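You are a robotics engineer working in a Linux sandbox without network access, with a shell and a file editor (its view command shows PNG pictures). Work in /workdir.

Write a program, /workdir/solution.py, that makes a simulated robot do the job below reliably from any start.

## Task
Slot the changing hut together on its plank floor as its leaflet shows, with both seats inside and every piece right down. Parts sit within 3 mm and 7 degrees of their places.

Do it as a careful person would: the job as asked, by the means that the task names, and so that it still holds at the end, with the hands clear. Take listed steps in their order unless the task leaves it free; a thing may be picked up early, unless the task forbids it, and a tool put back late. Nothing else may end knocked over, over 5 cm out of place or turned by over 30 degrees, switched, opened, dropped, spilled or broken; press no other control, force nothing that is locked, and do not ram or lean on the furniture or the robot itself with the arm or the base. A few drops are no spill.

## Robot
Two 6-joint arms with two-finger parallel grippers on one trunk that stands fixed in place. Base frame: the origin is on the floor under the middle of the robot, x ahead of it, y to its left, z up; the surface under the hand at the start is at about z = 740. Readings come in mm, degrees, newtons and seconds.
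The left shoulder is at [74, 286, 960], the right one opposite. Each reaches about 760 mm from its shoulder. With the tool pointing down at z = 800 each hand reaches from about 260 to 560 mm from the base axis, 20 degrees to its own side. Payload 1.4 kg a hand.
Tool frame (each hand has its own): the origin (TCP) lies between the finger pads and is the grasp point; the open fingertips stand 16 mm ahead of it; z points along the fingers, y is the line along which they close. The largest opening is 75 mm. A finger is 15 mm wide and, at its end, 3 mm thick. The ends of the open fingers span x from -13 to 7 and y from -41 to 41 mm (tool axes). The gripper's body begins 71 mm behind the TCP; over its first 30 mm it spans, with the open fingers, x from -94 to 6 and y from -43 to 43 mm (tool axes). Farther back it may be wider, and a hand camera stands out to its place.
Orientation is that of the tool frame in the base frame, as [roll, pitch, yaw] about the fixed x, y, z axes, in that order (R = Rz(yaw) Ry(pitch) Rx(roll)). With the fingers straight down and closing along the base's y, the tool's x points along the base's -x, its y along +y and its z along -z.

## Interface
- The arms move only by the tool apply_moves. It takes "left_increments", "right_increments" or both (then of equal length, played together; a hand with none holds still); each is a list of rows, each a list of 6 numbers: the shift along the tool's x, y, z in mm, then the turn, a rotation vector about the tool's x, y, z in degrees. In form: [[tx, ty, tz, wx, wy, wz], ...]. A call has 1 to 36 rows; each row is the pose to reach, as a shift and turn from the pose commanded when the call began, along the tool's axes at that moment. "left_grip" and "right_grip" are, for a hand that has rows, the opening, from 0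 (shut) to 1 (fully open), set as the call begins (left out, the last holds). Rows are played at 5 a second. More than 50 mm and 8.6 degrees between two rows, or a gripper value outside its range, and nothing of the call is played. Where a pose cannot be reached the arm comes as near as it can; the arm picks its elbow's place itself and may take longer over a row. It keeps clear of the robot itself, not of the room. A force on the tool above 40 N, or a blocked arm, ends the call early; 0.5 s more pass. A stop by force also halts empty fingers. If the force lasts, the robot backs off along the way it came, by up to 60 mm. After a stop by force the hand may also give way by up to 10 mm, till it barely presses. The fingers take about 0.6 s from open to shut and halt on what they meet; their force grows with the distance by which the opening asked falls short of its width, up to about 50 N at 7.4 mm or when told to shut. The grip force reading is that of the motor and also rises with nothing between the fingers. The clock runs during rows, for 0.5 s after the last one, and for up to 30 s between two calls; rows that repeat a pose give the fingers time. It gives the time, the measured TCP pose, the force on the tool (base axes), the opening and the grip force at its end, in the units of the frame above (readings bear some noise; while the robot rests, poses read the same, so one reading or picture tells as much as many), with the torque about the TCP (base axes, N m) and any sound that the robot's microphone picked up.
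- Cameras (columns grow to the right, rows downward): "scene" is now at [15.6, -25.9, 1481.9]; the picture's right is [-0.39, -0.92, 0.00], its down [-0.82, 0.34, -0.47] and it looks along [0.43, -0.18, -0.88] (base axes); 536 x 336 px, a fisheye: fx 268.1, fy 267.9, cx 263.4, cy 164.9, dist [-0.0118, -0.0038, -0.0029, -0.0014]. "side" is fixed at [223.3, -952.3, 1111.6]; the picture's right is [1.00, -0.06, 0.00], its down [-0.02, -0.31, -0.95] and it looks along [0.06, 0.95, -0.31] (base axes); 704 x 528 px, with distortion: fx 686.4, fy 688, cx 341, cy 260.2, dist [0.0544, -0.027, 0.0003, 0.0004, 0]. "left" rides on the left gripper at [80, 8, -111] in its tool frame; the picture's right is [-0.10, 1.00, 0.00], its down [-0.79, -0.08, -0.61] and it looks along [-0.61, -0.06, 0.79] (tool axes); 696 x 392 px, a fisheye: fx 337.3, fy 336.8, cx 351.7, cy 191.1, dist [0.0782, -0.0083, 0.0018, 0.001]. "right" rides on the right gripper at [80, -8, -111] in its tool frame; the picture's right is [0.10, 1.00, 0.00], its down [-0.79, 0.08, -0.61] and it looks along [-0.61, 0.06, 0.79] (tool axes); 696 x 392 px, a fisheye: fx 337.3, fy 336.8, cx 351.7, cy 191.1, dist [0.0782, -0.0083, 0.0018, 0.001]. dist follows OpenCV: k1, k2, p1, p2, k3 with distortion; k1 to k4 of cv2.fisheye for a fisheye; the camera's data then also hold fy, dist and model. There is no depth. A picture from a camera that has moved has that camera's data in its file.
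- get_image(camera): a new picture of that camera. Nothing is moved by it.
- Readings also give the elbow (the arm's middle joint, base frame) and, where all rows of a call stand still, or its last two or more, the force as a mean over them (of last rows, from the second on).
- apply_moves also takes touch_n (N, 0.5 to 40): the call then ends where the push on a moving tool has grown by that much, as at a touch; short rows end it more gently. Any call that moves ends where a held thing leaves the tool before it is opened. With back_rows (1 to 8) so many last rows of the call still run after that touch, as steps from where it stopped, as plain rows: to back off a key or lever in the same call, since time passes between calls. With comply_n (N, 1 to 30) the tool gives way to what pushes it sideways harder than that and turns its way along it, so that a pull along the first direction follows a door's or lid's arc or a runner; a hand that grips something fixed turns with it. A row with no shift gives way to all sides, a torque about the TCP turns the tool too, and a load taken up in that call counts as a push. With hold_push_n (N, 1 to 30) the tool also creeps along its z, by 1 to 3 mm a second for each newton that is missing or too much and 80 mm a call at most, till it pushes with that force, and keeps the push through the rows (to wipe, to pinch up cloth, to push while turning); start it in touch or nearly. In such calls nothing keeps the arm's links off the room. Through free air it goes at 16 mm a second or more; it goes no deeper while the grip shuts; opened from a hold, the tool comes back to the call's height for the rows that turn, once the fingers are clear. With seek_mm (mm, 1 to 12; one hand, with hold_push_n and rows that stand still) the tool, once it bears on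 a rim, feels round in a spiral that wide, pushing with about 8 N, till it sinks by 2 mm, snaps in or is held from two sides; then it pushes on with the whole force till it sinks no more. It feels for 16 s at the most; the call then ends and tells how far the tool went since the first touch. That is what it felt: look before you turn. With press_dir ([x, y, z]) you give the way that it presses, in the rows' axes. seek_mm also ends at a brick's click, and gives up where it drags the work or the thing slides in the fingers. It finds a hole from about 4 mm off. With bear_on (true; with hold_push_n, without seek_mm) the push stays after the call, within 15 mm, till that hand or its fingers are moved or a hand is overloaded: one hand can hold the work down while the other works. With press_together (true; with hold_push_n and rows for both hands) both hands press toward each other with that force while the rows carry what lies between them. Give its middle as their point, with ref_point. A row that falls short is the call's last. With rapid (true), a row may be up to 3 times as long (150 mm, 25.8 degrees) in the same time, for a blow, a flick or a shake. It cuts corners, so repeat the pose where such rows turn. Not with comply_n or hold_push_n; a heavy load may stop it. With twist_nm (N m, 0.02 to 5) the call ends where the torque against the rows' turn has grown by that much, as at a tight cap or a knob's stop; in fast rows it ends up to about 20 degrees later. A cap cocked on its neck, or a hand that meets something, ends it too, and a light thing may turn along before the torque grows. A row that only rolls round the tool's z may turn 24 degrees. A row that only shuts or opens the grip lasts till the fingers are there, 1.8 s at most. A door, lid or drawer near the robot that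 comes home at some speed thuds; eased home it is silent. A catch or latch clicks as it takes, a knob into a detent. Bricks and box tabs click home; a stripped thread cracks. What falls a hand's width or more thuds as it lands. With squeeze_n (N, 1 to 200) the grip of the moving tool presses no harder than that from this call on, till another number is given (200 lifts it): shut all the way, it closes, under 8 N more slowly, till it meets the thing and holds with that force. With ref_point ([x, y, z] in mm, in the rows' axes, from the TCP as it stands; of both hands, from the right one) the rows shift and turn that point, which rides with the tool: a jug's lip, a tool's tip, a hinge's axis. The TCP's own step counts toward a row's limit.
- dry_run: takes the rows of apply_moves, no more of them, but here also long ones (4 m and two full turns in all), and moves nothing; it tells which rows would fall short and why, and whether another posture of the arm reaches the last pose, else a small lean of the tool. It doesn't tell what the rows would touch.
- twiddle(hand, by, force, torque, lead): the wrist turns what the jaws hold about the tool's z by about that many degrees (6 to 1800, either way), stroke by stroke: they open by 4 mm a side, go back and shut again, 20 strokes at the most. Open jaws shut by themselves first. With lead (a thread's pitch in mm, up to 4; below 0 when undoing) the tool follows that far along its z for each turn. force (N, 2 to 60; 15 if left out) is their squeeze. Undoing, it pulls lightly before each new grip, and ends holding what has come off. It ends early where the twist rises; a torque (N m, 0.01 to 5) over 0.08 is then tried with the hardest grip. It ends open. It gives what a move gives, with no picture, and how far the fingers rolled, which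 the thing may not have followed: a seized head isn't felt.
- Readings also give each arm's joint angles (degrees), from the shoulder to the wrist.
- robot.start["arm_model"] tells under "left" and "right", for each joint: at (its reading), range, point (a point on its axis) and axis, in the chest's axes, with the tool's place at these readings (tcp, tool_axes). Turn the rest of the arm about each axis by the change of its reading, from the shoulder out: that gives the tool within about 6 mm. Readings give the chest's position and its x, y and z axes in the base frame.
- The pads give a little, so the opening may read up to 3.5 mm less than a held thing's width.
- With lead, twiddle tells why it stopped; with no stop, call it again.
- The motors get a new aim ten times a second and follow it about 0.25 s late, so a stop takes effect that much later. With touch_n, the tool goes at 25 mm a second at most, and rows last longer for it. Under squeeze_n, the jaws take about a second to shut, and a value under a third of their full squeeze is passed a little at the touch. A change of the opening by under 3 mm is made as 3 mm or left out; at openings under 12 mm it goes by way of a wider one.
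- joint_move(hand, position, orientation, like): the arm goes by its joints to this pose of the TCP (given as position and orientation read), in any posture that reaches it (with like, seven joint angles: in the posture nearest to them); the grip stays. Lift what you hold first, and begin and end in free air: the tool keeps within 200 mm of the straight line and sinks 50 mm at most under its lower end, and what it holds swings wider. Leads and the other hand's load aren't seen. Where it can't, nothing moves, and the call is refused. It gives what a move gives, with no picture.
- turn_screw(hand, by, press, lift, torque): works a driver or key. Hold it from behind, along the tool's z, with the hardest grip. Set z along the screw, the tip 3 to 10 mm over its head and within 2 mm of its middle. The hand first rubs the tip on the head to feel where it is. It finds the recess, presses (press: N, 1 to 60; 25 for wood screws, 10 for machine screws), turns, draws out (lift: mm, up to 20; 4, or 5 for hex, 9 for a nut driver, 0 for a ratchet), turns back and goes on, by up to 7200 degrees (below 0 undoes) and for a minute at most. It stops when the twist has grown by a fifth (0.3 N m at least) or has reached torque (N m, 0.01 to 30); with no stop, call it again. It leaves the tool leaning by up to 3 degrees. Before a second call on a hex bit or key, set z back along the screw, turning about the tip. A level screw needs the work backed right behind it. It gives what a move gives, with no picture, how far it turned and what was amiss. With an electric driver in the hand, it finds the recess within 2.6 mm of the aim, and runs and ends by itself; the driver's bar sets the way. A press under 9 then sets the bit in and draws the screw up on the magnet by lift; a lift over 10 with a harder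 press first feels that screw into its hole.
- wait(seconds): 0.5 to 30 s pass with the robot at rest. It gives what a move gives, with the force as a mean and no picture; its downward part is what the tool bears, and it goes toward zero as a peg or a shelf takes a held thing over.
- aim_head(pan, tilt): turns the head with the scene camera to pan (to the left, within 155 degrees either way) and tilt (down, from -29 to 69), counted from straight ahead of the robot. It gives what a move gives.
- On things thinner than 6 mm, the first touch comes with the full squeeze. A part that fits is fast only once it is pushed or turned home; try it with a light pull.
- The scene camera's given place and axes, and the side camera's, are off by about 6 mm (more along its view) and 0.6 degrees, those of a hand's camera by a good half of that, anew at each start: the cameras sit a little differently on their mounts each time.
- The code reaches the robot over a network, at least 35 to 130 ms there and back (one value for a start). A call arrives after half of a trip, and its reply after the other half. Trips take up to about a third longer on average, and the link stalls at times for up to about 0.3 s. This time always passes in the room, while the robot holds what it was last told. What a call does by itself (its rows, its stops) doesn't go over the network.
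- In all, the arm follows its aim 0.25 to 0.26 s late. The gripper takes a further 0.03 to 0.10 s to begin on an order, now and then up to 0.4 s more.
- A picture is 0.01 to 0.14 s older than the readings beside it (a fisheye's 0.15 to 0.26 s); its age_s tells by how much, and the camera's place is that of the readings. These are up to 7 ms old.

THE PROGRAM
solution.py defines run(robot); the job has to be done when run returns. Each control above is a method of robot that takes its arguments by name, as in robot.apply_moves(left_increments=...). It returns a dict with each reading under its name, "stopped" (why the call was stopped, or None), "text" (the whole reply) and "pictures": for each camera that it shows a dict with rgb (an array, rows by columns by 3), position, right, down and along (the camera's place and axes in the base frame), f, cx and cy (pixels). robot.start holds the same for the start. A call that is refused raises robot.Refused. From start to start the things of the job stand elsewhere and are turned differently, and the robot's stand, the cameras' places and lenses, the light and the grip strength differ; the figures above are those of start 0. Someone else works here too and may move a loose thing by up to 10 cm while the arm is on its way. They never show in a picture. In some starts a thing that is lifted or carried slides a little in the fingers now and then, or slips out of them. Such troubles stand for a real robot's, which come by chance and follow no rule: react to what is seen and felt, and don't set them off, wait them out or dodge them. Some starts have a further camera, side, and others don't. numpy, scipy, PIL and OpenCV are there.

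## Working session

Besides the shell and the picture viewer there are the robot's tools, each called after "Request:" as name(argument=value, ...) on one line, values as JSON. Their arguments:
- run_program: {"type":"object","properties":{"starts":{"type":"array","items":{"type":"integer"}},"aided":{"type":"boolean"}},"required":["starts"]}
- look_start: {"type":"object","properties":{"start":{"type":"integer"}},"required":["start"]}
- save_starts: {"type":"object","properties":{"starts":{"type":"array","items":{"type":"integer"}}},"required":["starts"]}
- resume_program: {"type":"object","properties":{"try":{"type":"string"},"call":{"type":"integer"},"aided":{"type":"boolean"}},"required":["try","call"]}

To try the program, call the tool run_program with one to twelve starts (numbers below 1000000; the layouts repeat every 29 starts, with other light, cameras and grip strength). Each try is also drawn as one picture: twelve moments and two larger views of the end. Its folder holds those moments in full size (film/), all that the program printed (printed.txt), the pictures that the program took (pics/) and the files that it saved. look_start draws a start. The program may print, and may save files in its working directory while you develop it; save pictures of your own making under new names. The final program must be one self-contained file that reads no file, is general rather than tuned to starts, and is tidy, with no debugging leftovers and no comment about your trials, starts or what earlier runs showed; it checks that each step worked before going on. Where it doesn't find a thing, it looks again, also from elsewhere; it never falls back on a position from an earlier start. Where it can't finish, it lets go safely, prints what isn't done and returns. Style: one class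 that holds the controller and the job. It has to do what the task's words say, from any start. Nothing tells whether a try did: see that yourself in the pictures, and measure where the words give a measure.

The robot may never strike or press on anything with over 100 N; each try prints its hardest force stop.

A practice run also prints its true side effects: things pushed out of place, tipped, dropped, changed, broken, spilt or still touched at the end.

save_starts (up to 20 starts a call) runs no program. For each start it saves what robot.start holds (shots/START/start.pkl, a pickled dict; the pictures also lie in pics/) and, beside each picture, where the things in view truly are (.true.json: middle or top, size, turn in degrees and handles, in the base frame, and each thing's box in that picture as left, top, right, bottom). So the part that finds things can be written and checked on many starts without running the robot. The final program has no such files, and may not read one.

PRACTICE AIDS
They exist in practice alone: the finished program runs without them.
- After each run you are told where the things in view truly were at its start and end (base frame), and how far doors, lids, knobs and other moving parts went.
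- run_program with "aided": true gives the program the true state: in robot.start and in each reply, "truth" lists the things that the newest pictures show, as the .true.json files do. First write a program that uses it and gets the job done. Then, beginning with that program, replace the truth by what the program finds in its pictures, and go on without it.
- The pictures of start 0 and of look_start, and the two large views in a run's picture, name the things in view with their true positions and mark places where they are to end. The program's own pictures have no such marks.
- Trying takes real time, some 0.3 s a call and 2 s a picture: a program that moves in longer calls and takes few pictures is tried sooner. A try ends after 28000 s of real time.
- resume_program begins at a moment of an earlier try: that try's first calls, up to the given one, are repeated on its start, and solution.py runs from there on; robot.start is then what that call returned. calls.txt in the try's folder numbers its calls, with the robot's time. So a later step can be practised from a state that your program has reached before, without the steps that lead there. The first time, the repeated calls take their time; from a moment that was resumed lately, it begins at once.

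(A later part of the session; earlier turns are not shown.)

```bash
cd /workdir; cat dev/src/15_arms.py dev/src/17_plan.py
```

```text
    # ---------------------------------------------------------------- arms

    def arm_of(self, name):
        """An arm's geometry, and what is known so far of how its true place differs from its readings."""
        start = self.robot.start
        model = start["arm_model"][name]
        chest, tool = frame(start["chest position"]), frame(model["tcp"])
        chest[:3, :3], tool[:3, :3] = (Rotation.from_matrix(np.transpose(axes)).as_matrix()
                                       for axes in (start["chest axes"], model["tool_axes"]))
        axes, limits = np.array(model["axis"])[JOINTS], np.array(model["range"])[JOINTS]
        doubts = [2] * 6 + [0, .3, .4, 1.5, 1.5, 0] + [.5] * 6 + [7] * 3 + [.5] * 3 + [1.5] * 3 + [.4] * 3
        arm = Record(name=name, chest=chest, flange=tool, axes=axes / norm(axes, axis=1, keepdims=True),
                     points=np.array(model["point"])[JOINTS], rest=np.array(model["at"])[JOINTS],
                     low=limits[:, 0] + (3, 3, 25, 2, 3, 3), high=limits[:, 1] - (3, 3, 3, 2, 3, 3),
                     errors=np.zeros(len(doubts)), doubt=np.diag(np.square(doubts)), rest_error=np.zeros(6),
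                     seen=NEUTRAL, part=None, hold=None)
        self.read(arm, start)
        arm.aim = arm.angles
        arm.mount = inv(self.posture(arm, arm.angles).read) @ self.base @ self.view_of(name, start["pictures"][name]).reading
        return arm

    def posture(self, arm, angles):
        """Where the motors put the tool at these angles (read), and where it then truly is (tool)."""
        pose, axes, points = self.base @ arm.chest, np.empty((6, 3)), np.empty((6, 3))
        for i, turn in enumerate(angles - arm.rest):
            axes[i], points[i] = pose[:3, :3] @ arm.axes[i], apply(pose, arm.points[i])
            joint = frame(turn=arm.axes[i] * turn)
            joint[:3, 3] = arm.points[i] - joint[:3, :3] @ arm.points[i]
            pose = pose @ joint
        read = pose @ arm.flange
        rates = twists(axes, points, read[:3, 3])
        masses = np.array([points[2], points[3], apply(read, (-35, 0, -100))])
        levers = cross(axes[:, None], masses - points[:, None])[..., 2]
        loads = (levers * (np.arange(6)[:, None] < (2, 3, 6))).sum(1) / 100
        shifts, own = np.eye(6), np.zeros((6, 6))
        shifts[:, 3:] = twists(np.eye(3), 0, read[:3, 3])
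        own[:3, :3] = own[3:, 3:] = read[:3, :3]
        terms = np.hstack([rates, rates * loads, rates * (angles - NEUTRAL) / 100, shifts, own])
        nearness = np.exp(-((angles - arm.seen) ** 2).sum() / 40 ** 2)
        return Record(read=read, tool=displaced(read, terms @ arm.errors + nearness * arm.rest_error),
                      axes=axes, points=points, rates=rates, terms=terms, friction=FRICTION + DRAG * np.abs(loads))

    def spread(self, arm):
        """How far the tool may be from where it is thought to be, as a covariance."""
        terms = self.posture(arm, arm.angles).terms
        return terms @ arm.doubt @ terms.T + np.diag(np.square([.9] * 3 + [.3] * 3))

    def learn(self, arm, tool, improve):
        """Takes note of the tool's true pose; with improve, also of the joints' offsets and sag that it tells of."""
        posture = self.posture(arm, arm.angles)
        error = difference(posture.read, tool)
        if improve:
            gain = arm.doubt @ posture.terms.T @ inv(self.spread(arm))
            arm.errors = arm.errors + gain @ (error - posture.terms @ arm.errors)
            arm.doubt = arm.doubt - gain @ posture.terms @ arm.doubt
        arm.rest_error, arm.seen = error - posture.terms @ arm.errors, arm.angles
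        self.update(arm)

    def update(self, arm):
        arm.tool = self.posture(arm, arm.angles).tool
        if arm.part:
            arm.part.pose = arm.tool @ arm.hold

    def read(self, arm, reply):
        """Takes an arm's readings. The tool's pose is read more finely than the joints, so it refines them."""
        pose = frame(reply[arm.name + "_position"])
        pose[:3, :3] = Rotation.from_euler("xyz", reply[arm.name + "_orientation"], degrees=True).as_matrix()
        angles = np.array(reply[arm.name + "_joint angles"])[JOINTS]
        posture = self.posture(arm, angles)
        miss = posture.rates.T @ difference(posture.read, self.base @ pose)
        arm.angles = angles + np.linalg.solve(posture.rates.T @ posture.rates + np.eye(6), miss)
        arm.gap = reply[arm.name + "_finger_gap"]
        self.update(arm)

    def solve(self, arm, goal, angles=NEUTRAL, hold=SAME):
        """Joint angles that bring the tool, or what it holds, to the goal, and the miss. At a limit the turn gives way."""
        weights = np.array([1, 1, 1, .3, .3, .3])
        for _ in range(30):
            posture = self.posture(arm, angles)
            pose = posture.tool @ hold
            miss, rates = difference(pose, goal), twists(posture.axes, posture.points, pose[:3, 3]) * weights[:, None]
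            for _ in range(4):
                step = np.linalg.solve(rates.T @ rates + 1e-3 * np.eye(6), rates.T @ (miss * weights))
                blocked = (angles <= arm.low) & (step < 0) | (angles >= arm.high) & (step > 0)
                if not blocked.any():
                    break
                rates[:, blocked] = 0
            size = np.abs(step).max()
            angles = np.clip(angles + step * 20 / max(size, 20), arm.low, arm.high)
            if size < .02:
                break
        return angles, miss

    # -------------------------------------------------------------- moving

    def play(self, arm, path, **options):
        """Commands one set of joint angles after the other."""
        for first in range(0, len(path), 36):
            command = inv(self.posture(arm, arm.aim).read)
            rows = [six(command @ self.posture(arm, angles).read).tolist() for angles in path[first:first + 36]]
            reply = self.robot.apply_moves(**{arm.name + "_increments": rows}, **options)
            arm.aim = path[first + len(rows) - 1]
            for each in self.arms:
                self.read(each, reply)
            if reply["stopped"] or "out of reach" in reply["text"]:
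                self.anchor(arm)
                raise Trouble(f"the {arm.name} arm stopped short ({reply['stopped'] or 'out of reach'})")

    def anchor(self, arm):
        """Sends an arm to where it has stopped, so that its command is known again."""
        arm.aim = arm.angles
        pose, like = inv(self.base) @ self.posture(arm, arm.aim).read, np.zeros(7)
        like[JOINTS] = arm.aim
        with suppress(self.robot.Refused):
            self.robot.joint_move(hand=arm.name, position=pose[:3, 3].tolist(), like=like.tolist(),
                                  orientation=Rotation.from_matrix(pose[:3, :3]).as_euler("xyz", degrees=True).tolist())

    def lengths(self, arm, path):
        """The way along a path, in mm, with a degree counted as 5 mm."""
        poses = [self.posture(arm, angles).read for angles in path]
        steps = np.array([difference(a, b) for a, b in zip(poses, poses[1:])]).reshape(-1, 2, 3)
        return np.r_[0, np.cumsum((norm(steps, axis=2) * (1, 5)).max(1) + 1e-6)]

    def follow(self, arm, path, pace):
        """Goes along a path by about pace mm a row, leading each joint by what its friction holds it back."""
        lengths = self.lengths(arm, path)
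        if lengths[-1] < 1:
            return
        speeds = np.ones(int(lengths[-1] / pace) + 3)
        speeds[[0, -1]], speeds[[1, -2]] = .3, .7
        rows = between(path, lengths, np.r_[0, np.cumsum(speeds)] * lengths[-1] / speeds.sum())
        rows = [row + .9 * self.posture(arm, row).friction * np.clip(step / .03, -1, 1)
                for row, step in zip(rows[1:], np.diff(rows, axis=0))]
        self.play(arm, rows + [rows[-1], path[-1]])

    def shake(self, arm, path, swings):
        """Goes along a short path, swinging the joints to and fro so that friction does not hold them off it."""
        posture, count = self.posture(arm, path[-1]), 4 * swings
        axes, ticks = posture.axes, np.arange(count + 8)
        signs = np.sign([1, 1, -axes[1] @ axes[2], -axes[1] @ axes[3], 1, -axes[0] @ axes[5] + 1e-9])
        sizes = np.interp(ticks, (0, count, count + 8), (1.4, 1.15, .7)) * np.resize([-1, -1, 1, 1], len(ticks))
        rows = between(path, np.linspace(0, count, len(path)), ticks) + sizes[:, None] * signs * posture.friction
        self.play(arm, list(rows) + [path[-1]])

    def line(self, arm, angles, goal, hold=SAME):
        """Joint angles along the straight line from a posture to a goal."""
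        start = self.posture(arm, angles).tool @ hold
        step, path = difference(start, goal), [angles]
        for share in np.linspace(0, 1, int(norm(step[:3]) / 15) + 2)[1:]:
            path.append(self.solve(arm, displaced(start, share * step), path[-1], hold)[0])
        return path

    def glide(self, arm, goal, hold=SAME):
        """Brings the tool, or what it holds, straight and slowly to the goal."""
        self.follow(arm, self.line(arm, arm.aim, goal, hold), 8)

    def reach(self, arm, goal):
        """Glides the tool to the goal, and shakes it till it rests close to it."""
        self.glide(arm, goal)
        angles = arm.aim
        for allowed in 1.5, 2, 2.5, 3, 3.5:
            if norm(self.posture(arm, angles).tool[:3, 3] - arm.tool[:3, 3]) < allowed:
                break
            self.shake(arm, [arm.aim, arm.aim + .3 * (angles - arm.angles) * (allowed > 1.5)], 2)

    def travel(self, arm, angles):
        """Takes an arm to a posture by a clear way, after the other arm has made room."""
        for mover, goal in [(self.other(arm), PARKED)] * (angles is not PARKED) + [(arm, angles)]:
            if np.abs(mover.aim - goal).max() > .5:
                path = self.route(mover, goal)
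                if path is None:
                    raise Trouble(f"the {mover.name} arm has no clear way")
                self.follow(mover, path, 28)

    def fingers(self, arm, gap, **options):
        self.play(arm, [arm.aim] * 3, **{arm.name + "_grip": min(gap / 75, 1)}, **options)

    def other(self, arm):
        return self.arms[arm is self.arms[0]]

    # ------------------------------------------------------------ planning

    def hand(self, tool, gap):
        """The bodies of a gripper."""
        fingers = [body(mesh, tool @ frame((0, side * gap / 2, 0)), masks=True) for side, mesh in self.finger.items()]
        return fingers + [body(mesh, tool, masks=True) for mesh in self.palm]

    def bulk(self, arm, angles, gap):
        """An arm as convex solids."""
        posture = self.posture(arm, angles)
        joints = np.vstack([posture.points[0] - (0, 0, 60), posture.points[1:5]])
        cube = np.array(list(product((-32, 32), repeat=3)))
        return ([b.shape.planes @ inv(b.pose) for b in self.hand(posture.tool, gap)]
                + [hull(joints[i:i + 2, None] + cube) for i in range(4)])

    def obstacles(self, without=None):
        """The table with all that stands on it, room for the leaflet and the other toys, and the robot's body."""
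        leaflet = hull([(x, y, z) for y in (-900, 900) for x, z in ((140, -22), (340, 245), (340, -22))])
        fixed = [block(*extent[:6]) for extent in GROUND] + [leaflet, block(-400, 400, -900, -475, -22, 90)]
        robot = [block(*BEAM), block(20, 105, 255, 345, 860, 1000), block(20, 105, -345, -255, 860, 1000)]
        return (fixed + [planes @ inv(self.base) for planes in robot]
                + [p.shape.planes @ inv(p.pose) for p in self.parts if p is not without and p.pose is not None])

    @staticmethod
    def distance(points, solids):
        """For each point, about how far it is from the nearest solid."""
        planes = np.vstack(solids).astype("f4")
        heights = planes[:, :3] @ points.T.astype("f4") + planes[:, 3:]
        ends = np.cumsum([len(s) for s in solids])
        return np.min([heights[end - len(s):end].max(0) for s, end in zip(solids, ends)], 0)

    def clearance(self, arm, angles, gap, solids, load=False):
        """The room around an arm, and with load around its piece. Wrist and camera are to keep more than the fingers."""
        posture = self.posture(arm, angles)
        hand = np.vstack([points + (0, side * gap / 2, 0) for side, points in self.finger_skin.items()] + [self.palm_skin])
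        links = np.vstack([np.linspace(*posture.points[i:i + 2], 8) for i in (2, 3)])
        points = [apply(posture.tool, hand), links]
        margins = [np.clip(-hand[:, 2] / 15, 0, 8), np.full(len(links), 45)]
        if load and arm.part:
            points.append(apply(posture.tool @ arm.hold, arm.part.skin))
            margins.append(np.zeros(len(points[-1])))
        room = (self.distance(np.vstack(points), solids) - np.concatenate(margins)).min()
        commanded = self.distance(apply(inv(self.base) @ posture.read, hand), [self.beam.shape.planes]).min()
        return room if commanded > 6 else min(room, commanded - 6)

    def route(self, arm, angles, others=()):
        """The lowest way up, across and down that keeps clear of everything and of these other solids, or None."""
        other = self.other(arm)
        solids = self.obstacles(arm.part) + self.bulk(other, other.angles, other.gap) + list(others)
        ends = [[arm.aim], [angles]]
        rooms = [self.clearance(arm, end[0], arm.gap, solids, True) for end in ends]
        best, least = None, -12
        for height in (-50, 50, 80, 110, 140, 170, 200, 240, 280):
            for end in ends:
                pose = self.posture(arm, end[-1]).tool
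                if pose[2, 3] < height:
                    end += self.line(arm, end[-1], raised(pose, height - pose[2, 3]))[1:]
            count = int(np.abs(ends[0][-1] - ends[1][-1]).max() / 2.5) + 2
            path = ends[0][:-1] + list(np.linspace(ends[0][-1], ends[1][-1], count)) + ends[1][-2::-1]
            ways = self.lengths(arm, path)
            needs = np.minimum(np.minimum(rooms[0] + .2 * ways, rooms[1] + .2 * (ways[-1] - ways)) - 2, 20)
            spare = 0
            for i in np.random.default_rng(0).permutation(len(path)):
                room = self.clearance(arm, path[i], arm.gap, solids, True)
                spare = min(spare, room - needs[i] if room >= min(needs[i], 4) else -np.inf)
                if spare <= least:
                    break
            if spare > least:
                best, least = path, spare
            if least > -1:
                break
        return best

    @staticmethod
    def lifted(part):
        """Where a piece is first lifted to."""
        return raised(part.pose, 24)

    @staticmethod
    def hover(part, goal):
        """Where a piece is held, clear of everything, to be looked at before it is put down."""
        return frame((-part.away, 0, part.guides[0][0] + 17)) @ goal

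    def rate(self, move, solids, bound):
        """The cost of a move: its grip, how stretched and tilted the arm has to be, and how tight the room is."""
        part, grip = move.part, move.grip
        cost, angles, move.postures = move.cost, NEUTRAL, []
        back = grip.pose @ frame((0, 0, -60))
        stations = [(move.goal @ grip.pose, part.give), (self.hover(part, move.goal) @ grip.pose, part.give + 5),
                    (move.goal @ back, 20), (part.pose @ grip.pose, 16), (part.pose @ back, 20),
                    (self.lifted(part) @ grip.pose, 20)]
        for i, (pose, tilt) in enumerate(stations):
            angles, miss = self.solve(move.arm, pose, NEUTRAL if i == 3 else angles)
            if norm(miss[:3]) > 1 or norm(miss[3:]) > tilt:
                return np.inf
            cost += 8 * norm(miss[3:]) / tilt + (1, .3, 0, .4, 0, 0)[i] * (max(75 - angles[2], 0) / 18) ** 2
            move.postures.append(angles)
            if cost > bound:
                return np.inf
        room = min(self.clearance(move.arm, angles, grip.width + (12 if i < 3 else 16), solids)
                   for i, angles in enumerate(move.postures))
        return cost + 12 / (room + 1) if room > .5 else np.inf

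    def best_move(self, part, goals):
        """The best hand and grip to take a piece to one of these goals, or None."""
        solids = self.obstacles(part)
        moves = [Record(part=part, arm=arm, grip=grip, goal=goal, cost=grip.cost + part.setbacks.get(id(grip), 0))
                 for arm, grip, goal in product(self.arms, part.grips, goals)
                 if max((part.pose @ grip.pose)[2, 2], (goal @ grip.pose)[2, 2]) < -.3]
        best, least = None, np.inf
        for move in sorted(moves, key=lambda move: move.cost):
            if move.cost + .5 > least:
                break
            cost = self.rate(move, solids, least)
            if cost < least:
                best, least = move, cost
        return best

    def plan(self, part):
        """A piece's next move: to its place in the hut or, failing that, to a stop, best one from which it can go on."""
        here, goals = part.pose, [part.goal @ flat(0, 0, 0, turn) for turn in part.turns]
        chosen = self.best_move(part, goals)
        final = chosen is not None
        for stops in part.stops * (not final):
            move = self.best_move(part, [stop for stop in stops if norm(difference(here, stop)) > 15])
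            if move:
                part.pose = move.goal
                onward = self.best_move(part, goals)
                part.pose = here
                chosen = move if onward or not chosen else chosen
                if onward:
                    break
        if not chosen:
            raise Trouble("no hand can take it to its place")
        chosen.final = final
        return chosen

    def viewpoints(self, arm, point, solids, yaws, pitches, distances, sides=(0,)):
        """Clear postures in which a hand's camera sees the point just below the open fingers, or to a side of them."""
        for yaw, pitch, side in product(yaws, pitches, sides):
            turn = hand_pose((0, 0, 0), yaw, pitch)
            for distance in distances:
                sight = arm.mount[:3, 3] + distance * np.array([-.41, side, .91]) / np.hypot(1, side)
                angles, miss = self.solve(arm, frame(point - apply(turn, sight)) @ turn)
                if norm(miss) < 5 and self.clearance(arm, angles, 75, solids) > 25:
                    yield angles
                    break

    def way_to_watch(self, move):
        """The free hand's way to where its camera best sees what the working hand's own camera can't, or None."""
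        arm, watcher, part = move.arm, self.other(move.arm), move.part
        busy = [s for angles in move.postures[:3] for s in self.bulk(arm, angles, 40)]
        busy += [part.shape.planes @ inv(pose) for pose in (move.goal, self.hover(part, move.goal))]
        pose = raised(move.goal, part.guides[-1][0] + 10)
        tool = pose @ move.grip.pose
        things = [(part.shape, pose)] + [(b.shape, b.pose) for b in self.hand(tool, move.grip.width) + [self.beam] + [
            p for p in self.parts if p is not part and p.pose is not None and norm(p.pose[:2, 3]) < 150]]
        point = apply(pose, (0, 0, part.skin[:, 2].mean() / 2))

        def worth(angles):
            seat = self.posture(watcher, angles).tool
            camera = seat @ watcher.mount
            own = [(b.shape, b.pose) for b in self.hand(seat, 75)]
            seen = (self.render(self.lenses[watcher.name], camera, things + own)[2] == 0).sum()
            sight = (point - camera[:3, 3]) / norm(point - camera[:3, 3])
            return np.sqrt(seen) * (.3 + abs(sight @ tool[:3, 1]))

        inward = -np.sign(self.posture(watcher, NEUTRAL).points[0, 1] - self.base[1, 3])
        postures = self.viewpoints(watcher, point, self.obstacles(part) + busy, inward * np.arange(-20, 131, 25),
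                                   (10, 25, 40), (210, 260, 320, 380), (-.45, 0, .45))
        paths = (self.route(watcher, angles, busy) for angles in sorted(postures, key=worth, reverse=True))
        return next((path for path in paths if path), None)
```

```bash
cd /workdir; cat dev/src/20_vision.py dev/src/25_seeing.py dev/src/90_run.py
```

```text
    # ------------------------------------------------------------ pictures

    def lens_of(self, camera, picture):
        """A camera's optics, with four rays for each pixel."""
        if camera not in self.lenses:
            height, width = picture["rgb"].shape[:2]
            lens = Record(poly=np.r_[np.asarray(picture["dist"])[3::-1], 1], size=(width, height),
                          focal=np.array([picture["f"], picture["fy"]]), centre=np.array([picture["cx"], picture["cy"]]))
            row, column = np.mgrid[:2 * height, :2 * width]
            pixels = np.stack([column / 2 - .25 + (row % 2 - .5) / 4, row / 2 - .25 - (column % 2 - .5) / 4], -1)
            rays = unproject(lens, pixels).astype("f4")
            lens.ray_x, lens.ray_y = rays[..., 0].copy(), rays[..., 1].copy()
            self.lenses[camera] = lens
        return self.lenses[camera]

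    @staticmethod
    def tones(rgb, blur):
        """Brightness and two colour contrasts on a log scale, which light and shade shift but don't stretch."""
        logs = np.log(cv2.GaussianBlur(rgb.astype("f4"), (0, 0), blur) + 25)
        return logs @ np.array([[.33, 1, .5], [.33, -1, .5], [.33, 0, -1]], "f4")

    @staticmethod
    def slopes(tones):
        return np.stack([cv2.Sobel(tones, -1, 1, 0) / 8, cv2.Sobel(tones, -1, 0, 1) / 8], -1)

    def view_of(self, camera, picture):
        reading = np.eye(4)
        axes = np.array([picture["right"], picture["down"], picture["along"]]).T
        reading[:3, :3], reading[:3, 3] = Rotation.from_matrix(axes).as_matrix(), picture["position"]
        return Record(camera=camera, lens=self.lens_of(camera, picture), rgb=picture["rgb"], reading=reading,
                      tones=self.tones(picture["rgb"], .6), pose=None)

    @staticmethod
    def render(lens, camera_pose, things):
        """Draws (shape, pose) pairs. Gives the picture and, for each ray, 1 / depth and the thing it meets."""
        nearness = np.zeros(lens.ray_x.shape, "f4")
        label = np.zeros(lens.ray_x.shape, "i2")
        colours, owners = [TABLE], [-1]
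        to_camera = inv(camera_pose)
        for index, (mesh, pose) in enumerate(things):
            seen = to_camera @ pose
            rims, normals = apply(seen, mesh.rims), mesh.normals @ seen[:3, :3].T
            offsets = (normals * rims[mesh.starts[:-1]]).sum(1)
            pixels = 2 * project(lens, rims)
            low, high = (f.reduceat(pixels, mesh.starts[:-1]) for f in (np.minimum, np.maximum))
            margin = 3 + (high - low).max(1, keepdims=True) ** 2 / 8000
            low, high = (np.clip(v, 0, 2 * np.array(lens.size)).astype(int) for v in (low - margin, high + margin))
            ahead = np.maximum.reduceat(rims[:, 2], mesh.starts[:-1]) > 5
            upness = mesh.normals @ pose[2, :3]
            shaded = mesh.colours * np.interp(upness, (-1, 0, 1), (.4, .55, 1))[:, None]
            for i in np.flatnonzero((offsets < -1e-3) & ahead & (high > low).all(1)):
                window = np.s_[low[i, 1]:high[i, 1], low[i, 0]:high[i, 0]]
                x, y = lens.ray_x[window], lens.ray_y[window]
                corners = rims[mesh.starts[i]:mesh.starts[i + 1]:4].tolist()
                a, b, c = (normals[i] / offsets[i]).tolist()
                near = a * x + b * y + c
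                hit = near > (0 if mesh.opening[i] else nearness[window])
                for (px, py, pz), (qx, qy, qz) in zip(corners, corners[1:] + corners[:1]):
                    hit &= (py * qz - pz * qy) * x + (pz * qx - px * qz) * y <= py * qx - px * qy
                np.copyto(nearness[window], 0 if mesh.opening[i] else near, where=hit)
                np.copyto(label[window], len(colours), where=hit)
                colours.append(shaded[i])
                owners.append(index)
        image = cv2.resize(np.array(colours).astype("u1")[label], lens.size, interpolation=cv2.INTER_AREA)
        return image, nearness, np.array(owners, "i1")[label]

    @staticmethod
    def profiles(tones, pixels, normals, reach):
        """The change of the tones across edges, from -reach to reach pixels."""
        steps = np.arange(-reach - .5, reach + 1)[None, :, None] * normals[:, None] + pixels[:, None]
        along = normals[:, None, ::-1] * (1, -1)
        lines = sum(cv2.remap(tones, (steps + shift * along).astype("f4"), None, cv2.INTER_LINEAR,
                              borderMode=cv2.BORDER_REPLICATE) for shift in (-1, 0, 1))
        return np.diff(lines, axis=1) / 3

    def edges(self, view, bodies):
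        """Points on the drawn edges of the bodies that have a weight, each with the profile it should show."""
        image, nearness, owner = self.render(view.lens, view.pose, [(b.shape, b.pose) for b in bodies])
        tones = self.tones(image, 1.0)
        slopes = self.slopes(tones)
        xx, xy, yy = (cv2.GaussianBlur((slopes[..., i] * slopes[..., j]).sum(2), (0, 0), 1.0)
                      for i, j in ((0, 0), (0, 1), (1, 1)))
        strength = np.sqrt((slopes ** 2).sum((2, 3)))
        straight = np.hypot(xx - yy, 2 * xy) > .6 * (xx + yy)
        height, width = strength.shape
        cells = (strength * straight)[:height // 4 * 4, :width // 4 * 4].reshape(height // 4, 4, -1, 4)
        cells = cells.swapaxes(1, 2).reshape(height // 4, -1, 16)
        row, column = np.nonzero(cells.max(2) > .02)
        best = cells[row, column].argmax(1)
        row, column = 4 * row + best // 4, 4 * column + best % 4
        keep = (row > 4) & (row < height - 5) & (column > 4) & (column < width - 5)
        row, column = row[keep], column[keep]
        angle = np.arctan2(2 * xy[row, column], (xx - yy)[row, column]) / 2
        normals = np.stack([np.cos(angle), np.sin(angle)], 1)
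        dx, dy = np.rint(normals).astype(int).T
        keep = strength[row, column] >= np.maximum(strength[row + dy, column + dx], strength[row - dy, column - dx])
        rows, columns = (np.stack([2 * v[:, None] + offset.ravel() for v, offset in
                                   zip((row, column), np.mgrid[-2:4, -2:4])]))
        near, owners = nearness[rows, columns], owner[rows, columns]
        body = owners[np.arange(len(row)), near.argmax(1)]
        weights = np.array([b.weight for b in bodies] + [0])
        masks = np.array([b.masks for b in bodies] + [False])
        masked = cv2.dilate(masks[owner[::2, ::2]].astype("u1"), np.ones((11, 11)))[row, column]
        keep &= (weights[body] > 0) & ((masked == 0) | masks[body])
        own = (owners == body[:, None]) & (near > .97 * near.max(1, keepdims=True))
        depth = own.sum(1) / ((near * own).sum(1) + 1e-9)
        pixels, normals, body = np.stack([column, row], 1)[keep].astype(float), normals[keep], body[keep]
        found = Record(body=body, pixels=pixels, normals=normals, weight=weights[body], image=image,
                       points=apply(view.pose, unproject(view.lens, pixels) * depth[keep, None]), expected=None)
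        if len(body):
            found.expected = self.profiles(tones, pixels, normals, 3)
            found.slope = np.einsum("nij,nj->ni", slopes[row, column][keep], normals)
        return found

    def matches(self, view, pixels, normals, expected, reach):
        """For each edge and each shift across it: how well its profile fits there, and the exact shift."""
        windows = np.lib.stride_tricks.sliding_window_view(self.profiles(view.tones, pixels, normals, reach + 4), 7, 1)
        expected = expected * np.hanning(11)[2:-2, None]
        size = norm(expected, axis=(1, 2))[:, None] + 1e-9
        overlap = np.einsum("nsck,nkc->ns", windows, expected) / size
        likeness = overlap / np.sqrt(np.einsum("nsck,nsck->ns", windows, windows) + (.35 * size) ** 2 + .02 ** 2)
        before, peak, after = overlap[:, :-2], overlap[:, 1:-1], overlap[:, 2:]
        quality = np.where((peak >= before) & (peak > after), np.clip(likeness[:, 1:-1], 0, 1) ** 3, 0)
        fraction = np.clip((after - before) / (2 * np.maximum(2 * peak - before - after, 1e-6)), -.5, .5)
        return quality, np.arange(-reach, reach + 1) + fraction

    @staticmethod
    def align(quality, places, rates, weight, state):
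        """The change of the unknowns that lays the edges on their matches, heeding ever nearer matches only."""
        change = np.zeros(len(state))
        for width in np.geomspace(.35 * quality.shape[1], .8, 10):
            belief = quality * np.exp(-.5 * ((places - (rates @ change)[:, None]) / width) ** 2)
            total = belief.sum(1)
            trust = weight * total / (total + .08) * belief.max(1) ** .3 / max(width, 1) ** 2
            information = rates.T @ (rates * trust[:, None]) + np.eye(len(state))
            change = np.linalg.solve(information, rates.T @ (trust * (belief * places).sum(1) / (total + 1e-9)) - state)
        misses = places - (rates @ change)[:, None]
        return change, information, (quality * np.exp(-.5 * (misses / 1.2) ** 2)).max(1)

    @staticmethod
    def motion(view, found, bodies, unknowns):
        """How the edge points move in the picture with each unknown, in pixels for each of its sigmas."""
        to_camera = inv(view.pose)
        seen = apply(to_camera, found.points)
        flow = np.stack([project(view.lens, seen + step) - project(view.lens, seen - step)
                         for step in np.eye(3) / 2], -1) @ to_camera[:3, :3]
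        columns = []
        for unknown in unknowns:
            moves = [any(b is m for m in unknown.moves) for b in bodies]
            sign = np.array(moves, float)[found.body] - any(view is m for m in unknown.moves)
            arm = found.points - unknown.pose[:3, 3]
            axes = unknown.pose[:3, :3].T
            shifts = np.concatenate([np.tile(axes, (len(arm), 1, 1)), np.radians(np.cross(axes, arm[:, None]))], 1)
            columns.append(sign[:, None, None] * (flow @ shifts.swapaxes(1, 2)) @ unknown.spread)
        return np.concatenate(columns, 2)

    def search(self, view, found, motion, state):
        """Tries a grid of larger steps along the least certain directions, refines the best ones, and picks one."""
        odds = found.weight * np.minimum(norm(found.slope, axis=1), .1) ** 2
        chosen = np.random.default_rng(0).choice(len(odds), min(len(odds), 400), False, odds / odds.sum())
        motion, pixels, normals = motion[chosen], found.pixels[chosen], found.normals[chosen]
        _, gains, directions = np.linalg.svd(motion.reshape(-1, motion.shape[2]) / np.sqrt(len(motion)), False)
        gains, directions = gains[:4], directions[:4]
        cell = 2.
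        while np.prod(2 * np.floor(3 * gains / cell) + 1) > 9000:
            cell *= 1.1
        counts = np.floor(3 * gains / cell).astype(int)
        grid = np.stack(np.meshgrid(*[np.arange(-n, n + 1) * cell / (g + 1e-9) for n, g in zip(counts, gains)],
                                    indexing="ij"), -1).reshape(-1, len(gains))
        grid = grid[norm(grid, axis=1) <= 3.3]
        steps = grid @ directions
        slopes = self.slopes(self.tones(view.rgb, .9))
        slopes /= np.sqrt((slopes ** 2).sum((2, 3), keepdims=True) + .03 ** 2)
        field = cv2.GaussianBlur(slopes.reshape(*slopes.shape[:2], 6), (0, 0), cell / 3)
        wanted = (found.slope[chosen, :, None] * normals[:, None]).reshape(-1, 6).astype("f4")
        wanted /= np.sqrt((wanted ** 2).sum(1, keepdims=True) + .03 ** 2)
        spots = np.rint(pixels + np.einsum("nij,hj->hni", motion, steps, optimize=True)).astype(int)
        spots = np.clip(spots, 0, np.array(view.lens.size) - 1)
        scores = np.einsum("hnc,nc->h", field[spots[..., 1], spots[..., 0]], wanted)
        scores *= 1 - .02 * ((steps + state) ** 2).sum(1)
        rates, weight = np.einsum("ni,nij->nj", normals, motion), found.weight[chosen]
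        results = []
        while len(results) < 14 and scores.max() > -np.inf:
            best = scores.argmax()
            scores[norm((grid - grid[best]) * gains, axis=1) < 1.5 * cell] = -np.inf
            step = steps[best]
            for reach in (int(cell) + 3, 3):
                matched = self.matches(view, pixels + motion @ step, normals, found.expected[chosen], reach)
                change, _, support = self.align(*matched, rates, weight, state + step)
                step = step + change
            results.append((support.mean() * (1 - .01 * ((step + state) ** 2).sum()), step))
        return max(results, key=lambda result: result[0])[1]

    def fit(self, views, unknowns, wide=False, passes=(6, 3)):
        """Moves cameras and bodies, within the unknowns' spreads, till the drawing lies on the pictures.

        views are (view, bodies) pairs. Each body is left with the share of its edges that were found (score),
        each unknown with what it has moved (step) and the spread that remains (left).
        """
        ends = np.cumsum([u.spread.shape[1] for u in unknowns])
        state = np.zeros(ends[-1])
        information = np.eye(len(state))

        def advance(change):
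            state[:] += change
            for unknown, part in zip(unknowns, np.split(change, ends[:-1])):
                shift = nudged(unknown.pose, unknown.spread @ part) @ inv(unknown.pose)
                for thing in [unknown] + unknown.moves:
                    thing.pose = shift @ thing.pose

        for view, bodies in views[:wide]:
            found = self.edges(view, bodies)
            if len(found.body) > 5:
                advance(self.search(view, found, self.motion(view, found, bodies, unknowns), state))
        for reach in passes:
            sets = [(view, bodies, self.edges(view, bodies)) for view, bodies in views]
            for view, bodies, found in sets:
                view.drawing = found.image
                for body in bodies:
                    body.score, body.count = 0, 0
            sets = [s for s in sets if len(s[2].body)]
            if not sets:
                break
            rates = np.vstack([np.einsum("ni,nij->nj", f.normals, self.motion(v, f, b, unknowns)) for v, b, f in sets])
            matched = [self.matches(v, f.pixels, f.normals, f.expected, reach) for v, _, f in sets]
            weight = np.concatenate([f.weight for _, _, f in sets])
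            change, information, support = self.align(*map(np.vstack, zip(*matched)), rates, weight, state)
            advance(change)
            good = support > .08
            names = np.concatenate([np.array([id(b) for b in bodies])[f.body] for _, bodies, f in sets])
            for body in (b for _, bodies, _ in sets for b in bodies):
                body.count = int((names == id(body)).sum())
                body.score = good[names == id(body)].sum() / max(body.count, 1)
            self.last_fit = Record(sets=sets, good=good, matched=matched, moved=rates @ change)
        covariance = inv(information)
        for unknown, part in zip(unknowns, np.split(np.arange(len(state)), ends[:-1])):
            unknown.step = unknown.spread @ state[part]
            unknown.left = unknown.spread @ np.linalg.cholesky(covariance[np.ix_(part, part)])

    @staticmethod
    def unknown(pose, spread, *moves):
        """A shift and turn along the axes of pose, of these cameras and bodies, with its sigmas."""
        spread = np.asarray(spread, float)
        return Record(pose=pose, spread=np.diag(spread) if spread.ndim == 1 else spread, moves=list(moves))

    # -------------------------------------------------------------- seeing

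    def picture(self, camera):
        return self.view_of(camera, self.robot.get_image(camera=camera)["pictures"][camera])

    def find_floor(self):
        """Finds the plank floor in the head's picture. The robot's own beam shows how the camera truly sits."""
        for pan, tilt, yaws in (0, 69, [0]), (-15, 62, [0, -8, 8]), (15, 62, [0, -16, 16]):
            self.robot.aim_head(pan=pan, tilt=tilt)
            view = self.picture("scene")
            results = []
            for yaw, x, y in product(yaws, (360, 440, 520), (-120, -30, 60)):
                view.pose = view.reading
                board, beam = body(self.board.shape, flat(x, y, 762, yaw), 1), body(self.beam.shape, SAME, 0, True)
                place = self.unknown(board.pose, (20, 20, 2, .2, .2, 1.5), board)
                self.fit([(view, [board, beam])], [place], True, (5, 3))
                beam.weight = .5
                self.fit([(view, [board, beam])], [self.unknown(board.pose, (15, 15, 1, .1, .1, 1), board),
                                                   self.unknown(view.pose, (5, 5, 7, .5, .5, .5), view)], False, (8, 4, 3))
                results.append((board.score, board.pose))
            score, pose = max(results, key=lambda result: result[0])
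            if score > .45:
                self.base = self.beam.pose = inv(pose)
                return
        raise Trouble("the plank floor is not to be seen")

    def find_camera(self, arm):
        """Finds how a hand's camera sits, from the open fingers in its picture."""
        view = self.picture(arm.name)
        view.pose = arm.mount
        hand = self.hand(SAME, arm.gap)
        for finger in hand[:2]:
            finger.weight = 1
        self.fit([(view, hand)], [self.unknown(SAME, (3, 3, 3, .05, .05, .05), view)], True, (6, 3))
        if min(finger.score for finger in hand[:2]) < .55:
            return False
        arm.mount = view.pose
        return True

    def look(self, arms, part=None, spread=None, improve=True):
        """Takes a picture with each of these hands, and finds where the hands and, within spread, the piece truly are.

        Gives the views. The piece is left with its score, and keeps its pose if it was not recognised.
        """
        views = [self.picture(arm.name) for arm in arms]
        hands = {arm.name: self.hand(arm.tool, arm.gap) for arm in self.arms}
        parts = [p for p in self.parts if p.pose is not None]
        bodies = [self.board, self.beam] + parts + [b for hand in hands.values() for b in hand]

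        def weigh(scenery, chosen):
            self.board.weight = scenery
            for p in parts:
                doubtful = p is part or any(p is arm.part for arm in self.arms)
                p.weight, p.masks = chosen * (p is part) if doubtful else .2 * scenery * (not p.loose), doubtful

        weigh(1, 0)
        places = [self.find_hand(arm, view, bodies, hands[arm.name]) for arm, view in zip(arms, views)]
        if part:
            before = part.pose
            scenes = [(view, bodies) for view in views]
            holder = [p.pose for arm, p in zip(arms, places) if arm.part is part]
            for stage, scenery in enumerate((0, 1)):
                weigh(scenery, 1)
                shift = self.unknown(holder[0] if holder else part.pose, spread, part)
                loose = [self.unknown(p.pose, p.left * (1 + 3 * stage * p.found), *p.moves) for p in places]
                self.fit(scenes, [shift] + loose, stage == 0, (4, 3) if stage else (7,))
                for place, moved in zip(places, loose):
                    place.pose = moved.pose
            part.seen = part.score > .5 and part.count > 12
        for arm, view, place in zip(arms, views, places):
            view.found = place.found
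            if part and arm.part is part and part.seen:
                arm.hold = inv(place.pose) @ part.pose
            if place.found or arm.part is part and part and part.seen:
                self.learn(arm, place.pose, improve and place.found)
            self.update(arm)
        if part and not part.seen and not holder:
            part.pose = before
        return views

    def find_hand(self, arm, view, bodies, hand):
        """Moves a hand, with its camera and its piece, till the board lies on its picture."""
        moves = [view] + hand + [arm.part] * bool(arm.part)
        view.pose = arm.tool @ arm.mount
        poses = [thing.pose for thing in moves]
        own = np.kron(np.eye(2), arm.tool[:3, :3])
        spread = np.linalg.cholesky(own.T @ self.spread(arm) @ own)
        for scale in 1, 2.5:
            place = self.unknown(arm.tool, scale * spread, *moves)
            self.fit([(view, bodies)], [place], True, (6, 3) if norm(spread[:3]) < 5 else (8, 4, 3))
            place.found = self.board.score > .55 and self.board.count > 60
            if place.found:
                return place
            for thing, pose in zip(moves, poses):
                thing.pose = pose
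        place.pose, place.left = arm.tool, spread
        return place

    def patches(self, view, colour):
        """The pixels whose hue is nearer to this colour than to any other of the scene."""
        palette = np.array([colour] + [c for c in PALETTE if c != colour], float)
        shades = self.tones((palette[:, None, None] * np.array([1, .7, .45])[:, None, None]).reshape(-1, 1, 3), .01)
        grey = np.abs(view.drawing - np.array(GREY)).max(2) < 3
        cast = np.median(view.tones[grey], 0) - self.tones(np.array([[GREY]]), 1)[0, 0] if grey.sum() > 500 else 0
        hues = (view.tones - cast)[..., 1:]
        nearest = np.argmin([((hues - shade) ** 2).sum(2) for shade in shades[:, 0, 1:]], 0)
        return cv2.morphologyEx((nearest < 3).astype("u1"), cv2.MORPH_OPEN, np.ones((2, 2)))

    @staticmethod
    def ground(x, y):
        return max(top for x0, x1, y0, y1, _, top, _ in GROUND if x0 < x < x1 and y0 < y < y1)

    def spot(self, part, arm, view):
        """Looks for a loose piece among the patches of its colour, trying each way that it may lie."""
        mask = self.patches(view, part.colour)
        others = [self.board, self.beam] + [p for p in self.parts if p is not part and p.pose is not None]
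        others = [body(b.shape, b.pose) for b in others] + self.hand(arm.tool, arm.gap)
        twins = [(p.shape, p.pose) for p in self.parts if p.colour == part.colour and p is not part and p.pose is not None]
        known = cv2.dilate((self.render(view.lens, view.pose, twins)[2][::2, ::2] >= 0).astype("u1"), np.ones((15, 15)))
        count, labels, stats, _ = cv2.connectedComponentsWithStats(cv2.dilate(mask * (1 - known), np.ones((7, 7))))
        painted_on = part.shape.rims[np.repeat((part.shape.colours == part.colour).all(1), np.diff(part.shape.starts))]
        best, most = None, .3
        for label in 1 + np.argsort(-stats[1:, cv2.CC_STAT_AREA])[:8]:
            patch = (labels == label) & (mask > 0)
            if patch.sum() < 60:
                continue
            rays = unproject(view.lens, np.argwhere(patch)[:, ::-1]) @ view.pose[:3, :3].T
            for lie in part.lies:
                level = apply(lie, painted_on).mean(0)
                points = view.pose[:3, 3] + rays * (level[2] - 18 - view.pose[2, 3]) / rays[:, 2:]
                x, y, _ = points.mean(0)
                if not (-300 < x < 200 and -480 < y < 480):
                    continue
                long = np.linalg.eigh(np.cov(points[:, :2].T))[1][:, 1]
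                pose = flat(x, y, self.ground(x, y), np.degrees(np.arctan2(long[1], long[0]))) @ frame(-level * (1, 1, 0))
                guess = body(part.shape, pose @ lie, 1)
                size = np.ptp(part.skin[:, 0])
                for spread in (size / 7, size / 7, 2, .1, .1, 6), (2, 2, 2, .5, .5, 2):
                    self.fit([(view, others + [guess])], [self.unknown(guess.pose @ inv(lie), spread, guess)], True, (5, 3))
                drawn = self.patches(Record(tones=self.tones(view.drawing, .6), drawing=view.drawing), part.colour)
                drawn = (drawn > known) & (cv2.dilate(patch.astype("u1"), np.ones((41, 41))) > 0)
                worth = guess.score * (guess.count > 20) * (drawn & patch).sum() / (drawn | patch).sum()
                if worth > most:
                    best, most = guess.pose, worth
        if best is not None:
            part.pose = best
        return best is not None

    def find(self, part):
        """Looks for a piece from one viewpoint after the other, and notes what else turns up there."""
        left, right = self.arms
        lookouts = [(right, -110, -200), (right, -150, -360), (right, -140, -60), (right, -20, -330), (left, -120, 120),
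                    (right, 40, -120), (left, 0, 260), (right, -170, -250), (right, -100, -420)]
        for yaws, (arm, x, y) in product(([0, 30, -30], [70, -70, 50, -50]), lookouts):
            postures = self.viewpoints(arm, np.array([x, y, -16]), self.obstacles() + [block(-300, 200, -500, 500, -20, 60)],
                                       yaws, (-10, 5, 20, 35), (290, 340))
            angles = next(postures, None)
            if angles is None or arm.part:
                continue
            self.fingers(arm, 75)
            self.travel(arm, angles)
            view, = self.look([arm])
            for missing in (p for p in self.parts if p.pose is None and view.found):
                self.spot(missing, arm, view)
            if part.pose is not None:
                return
        raise Trouble("it is not to be seen")


def run(robot):
    HutBuilder(robot).build()
```

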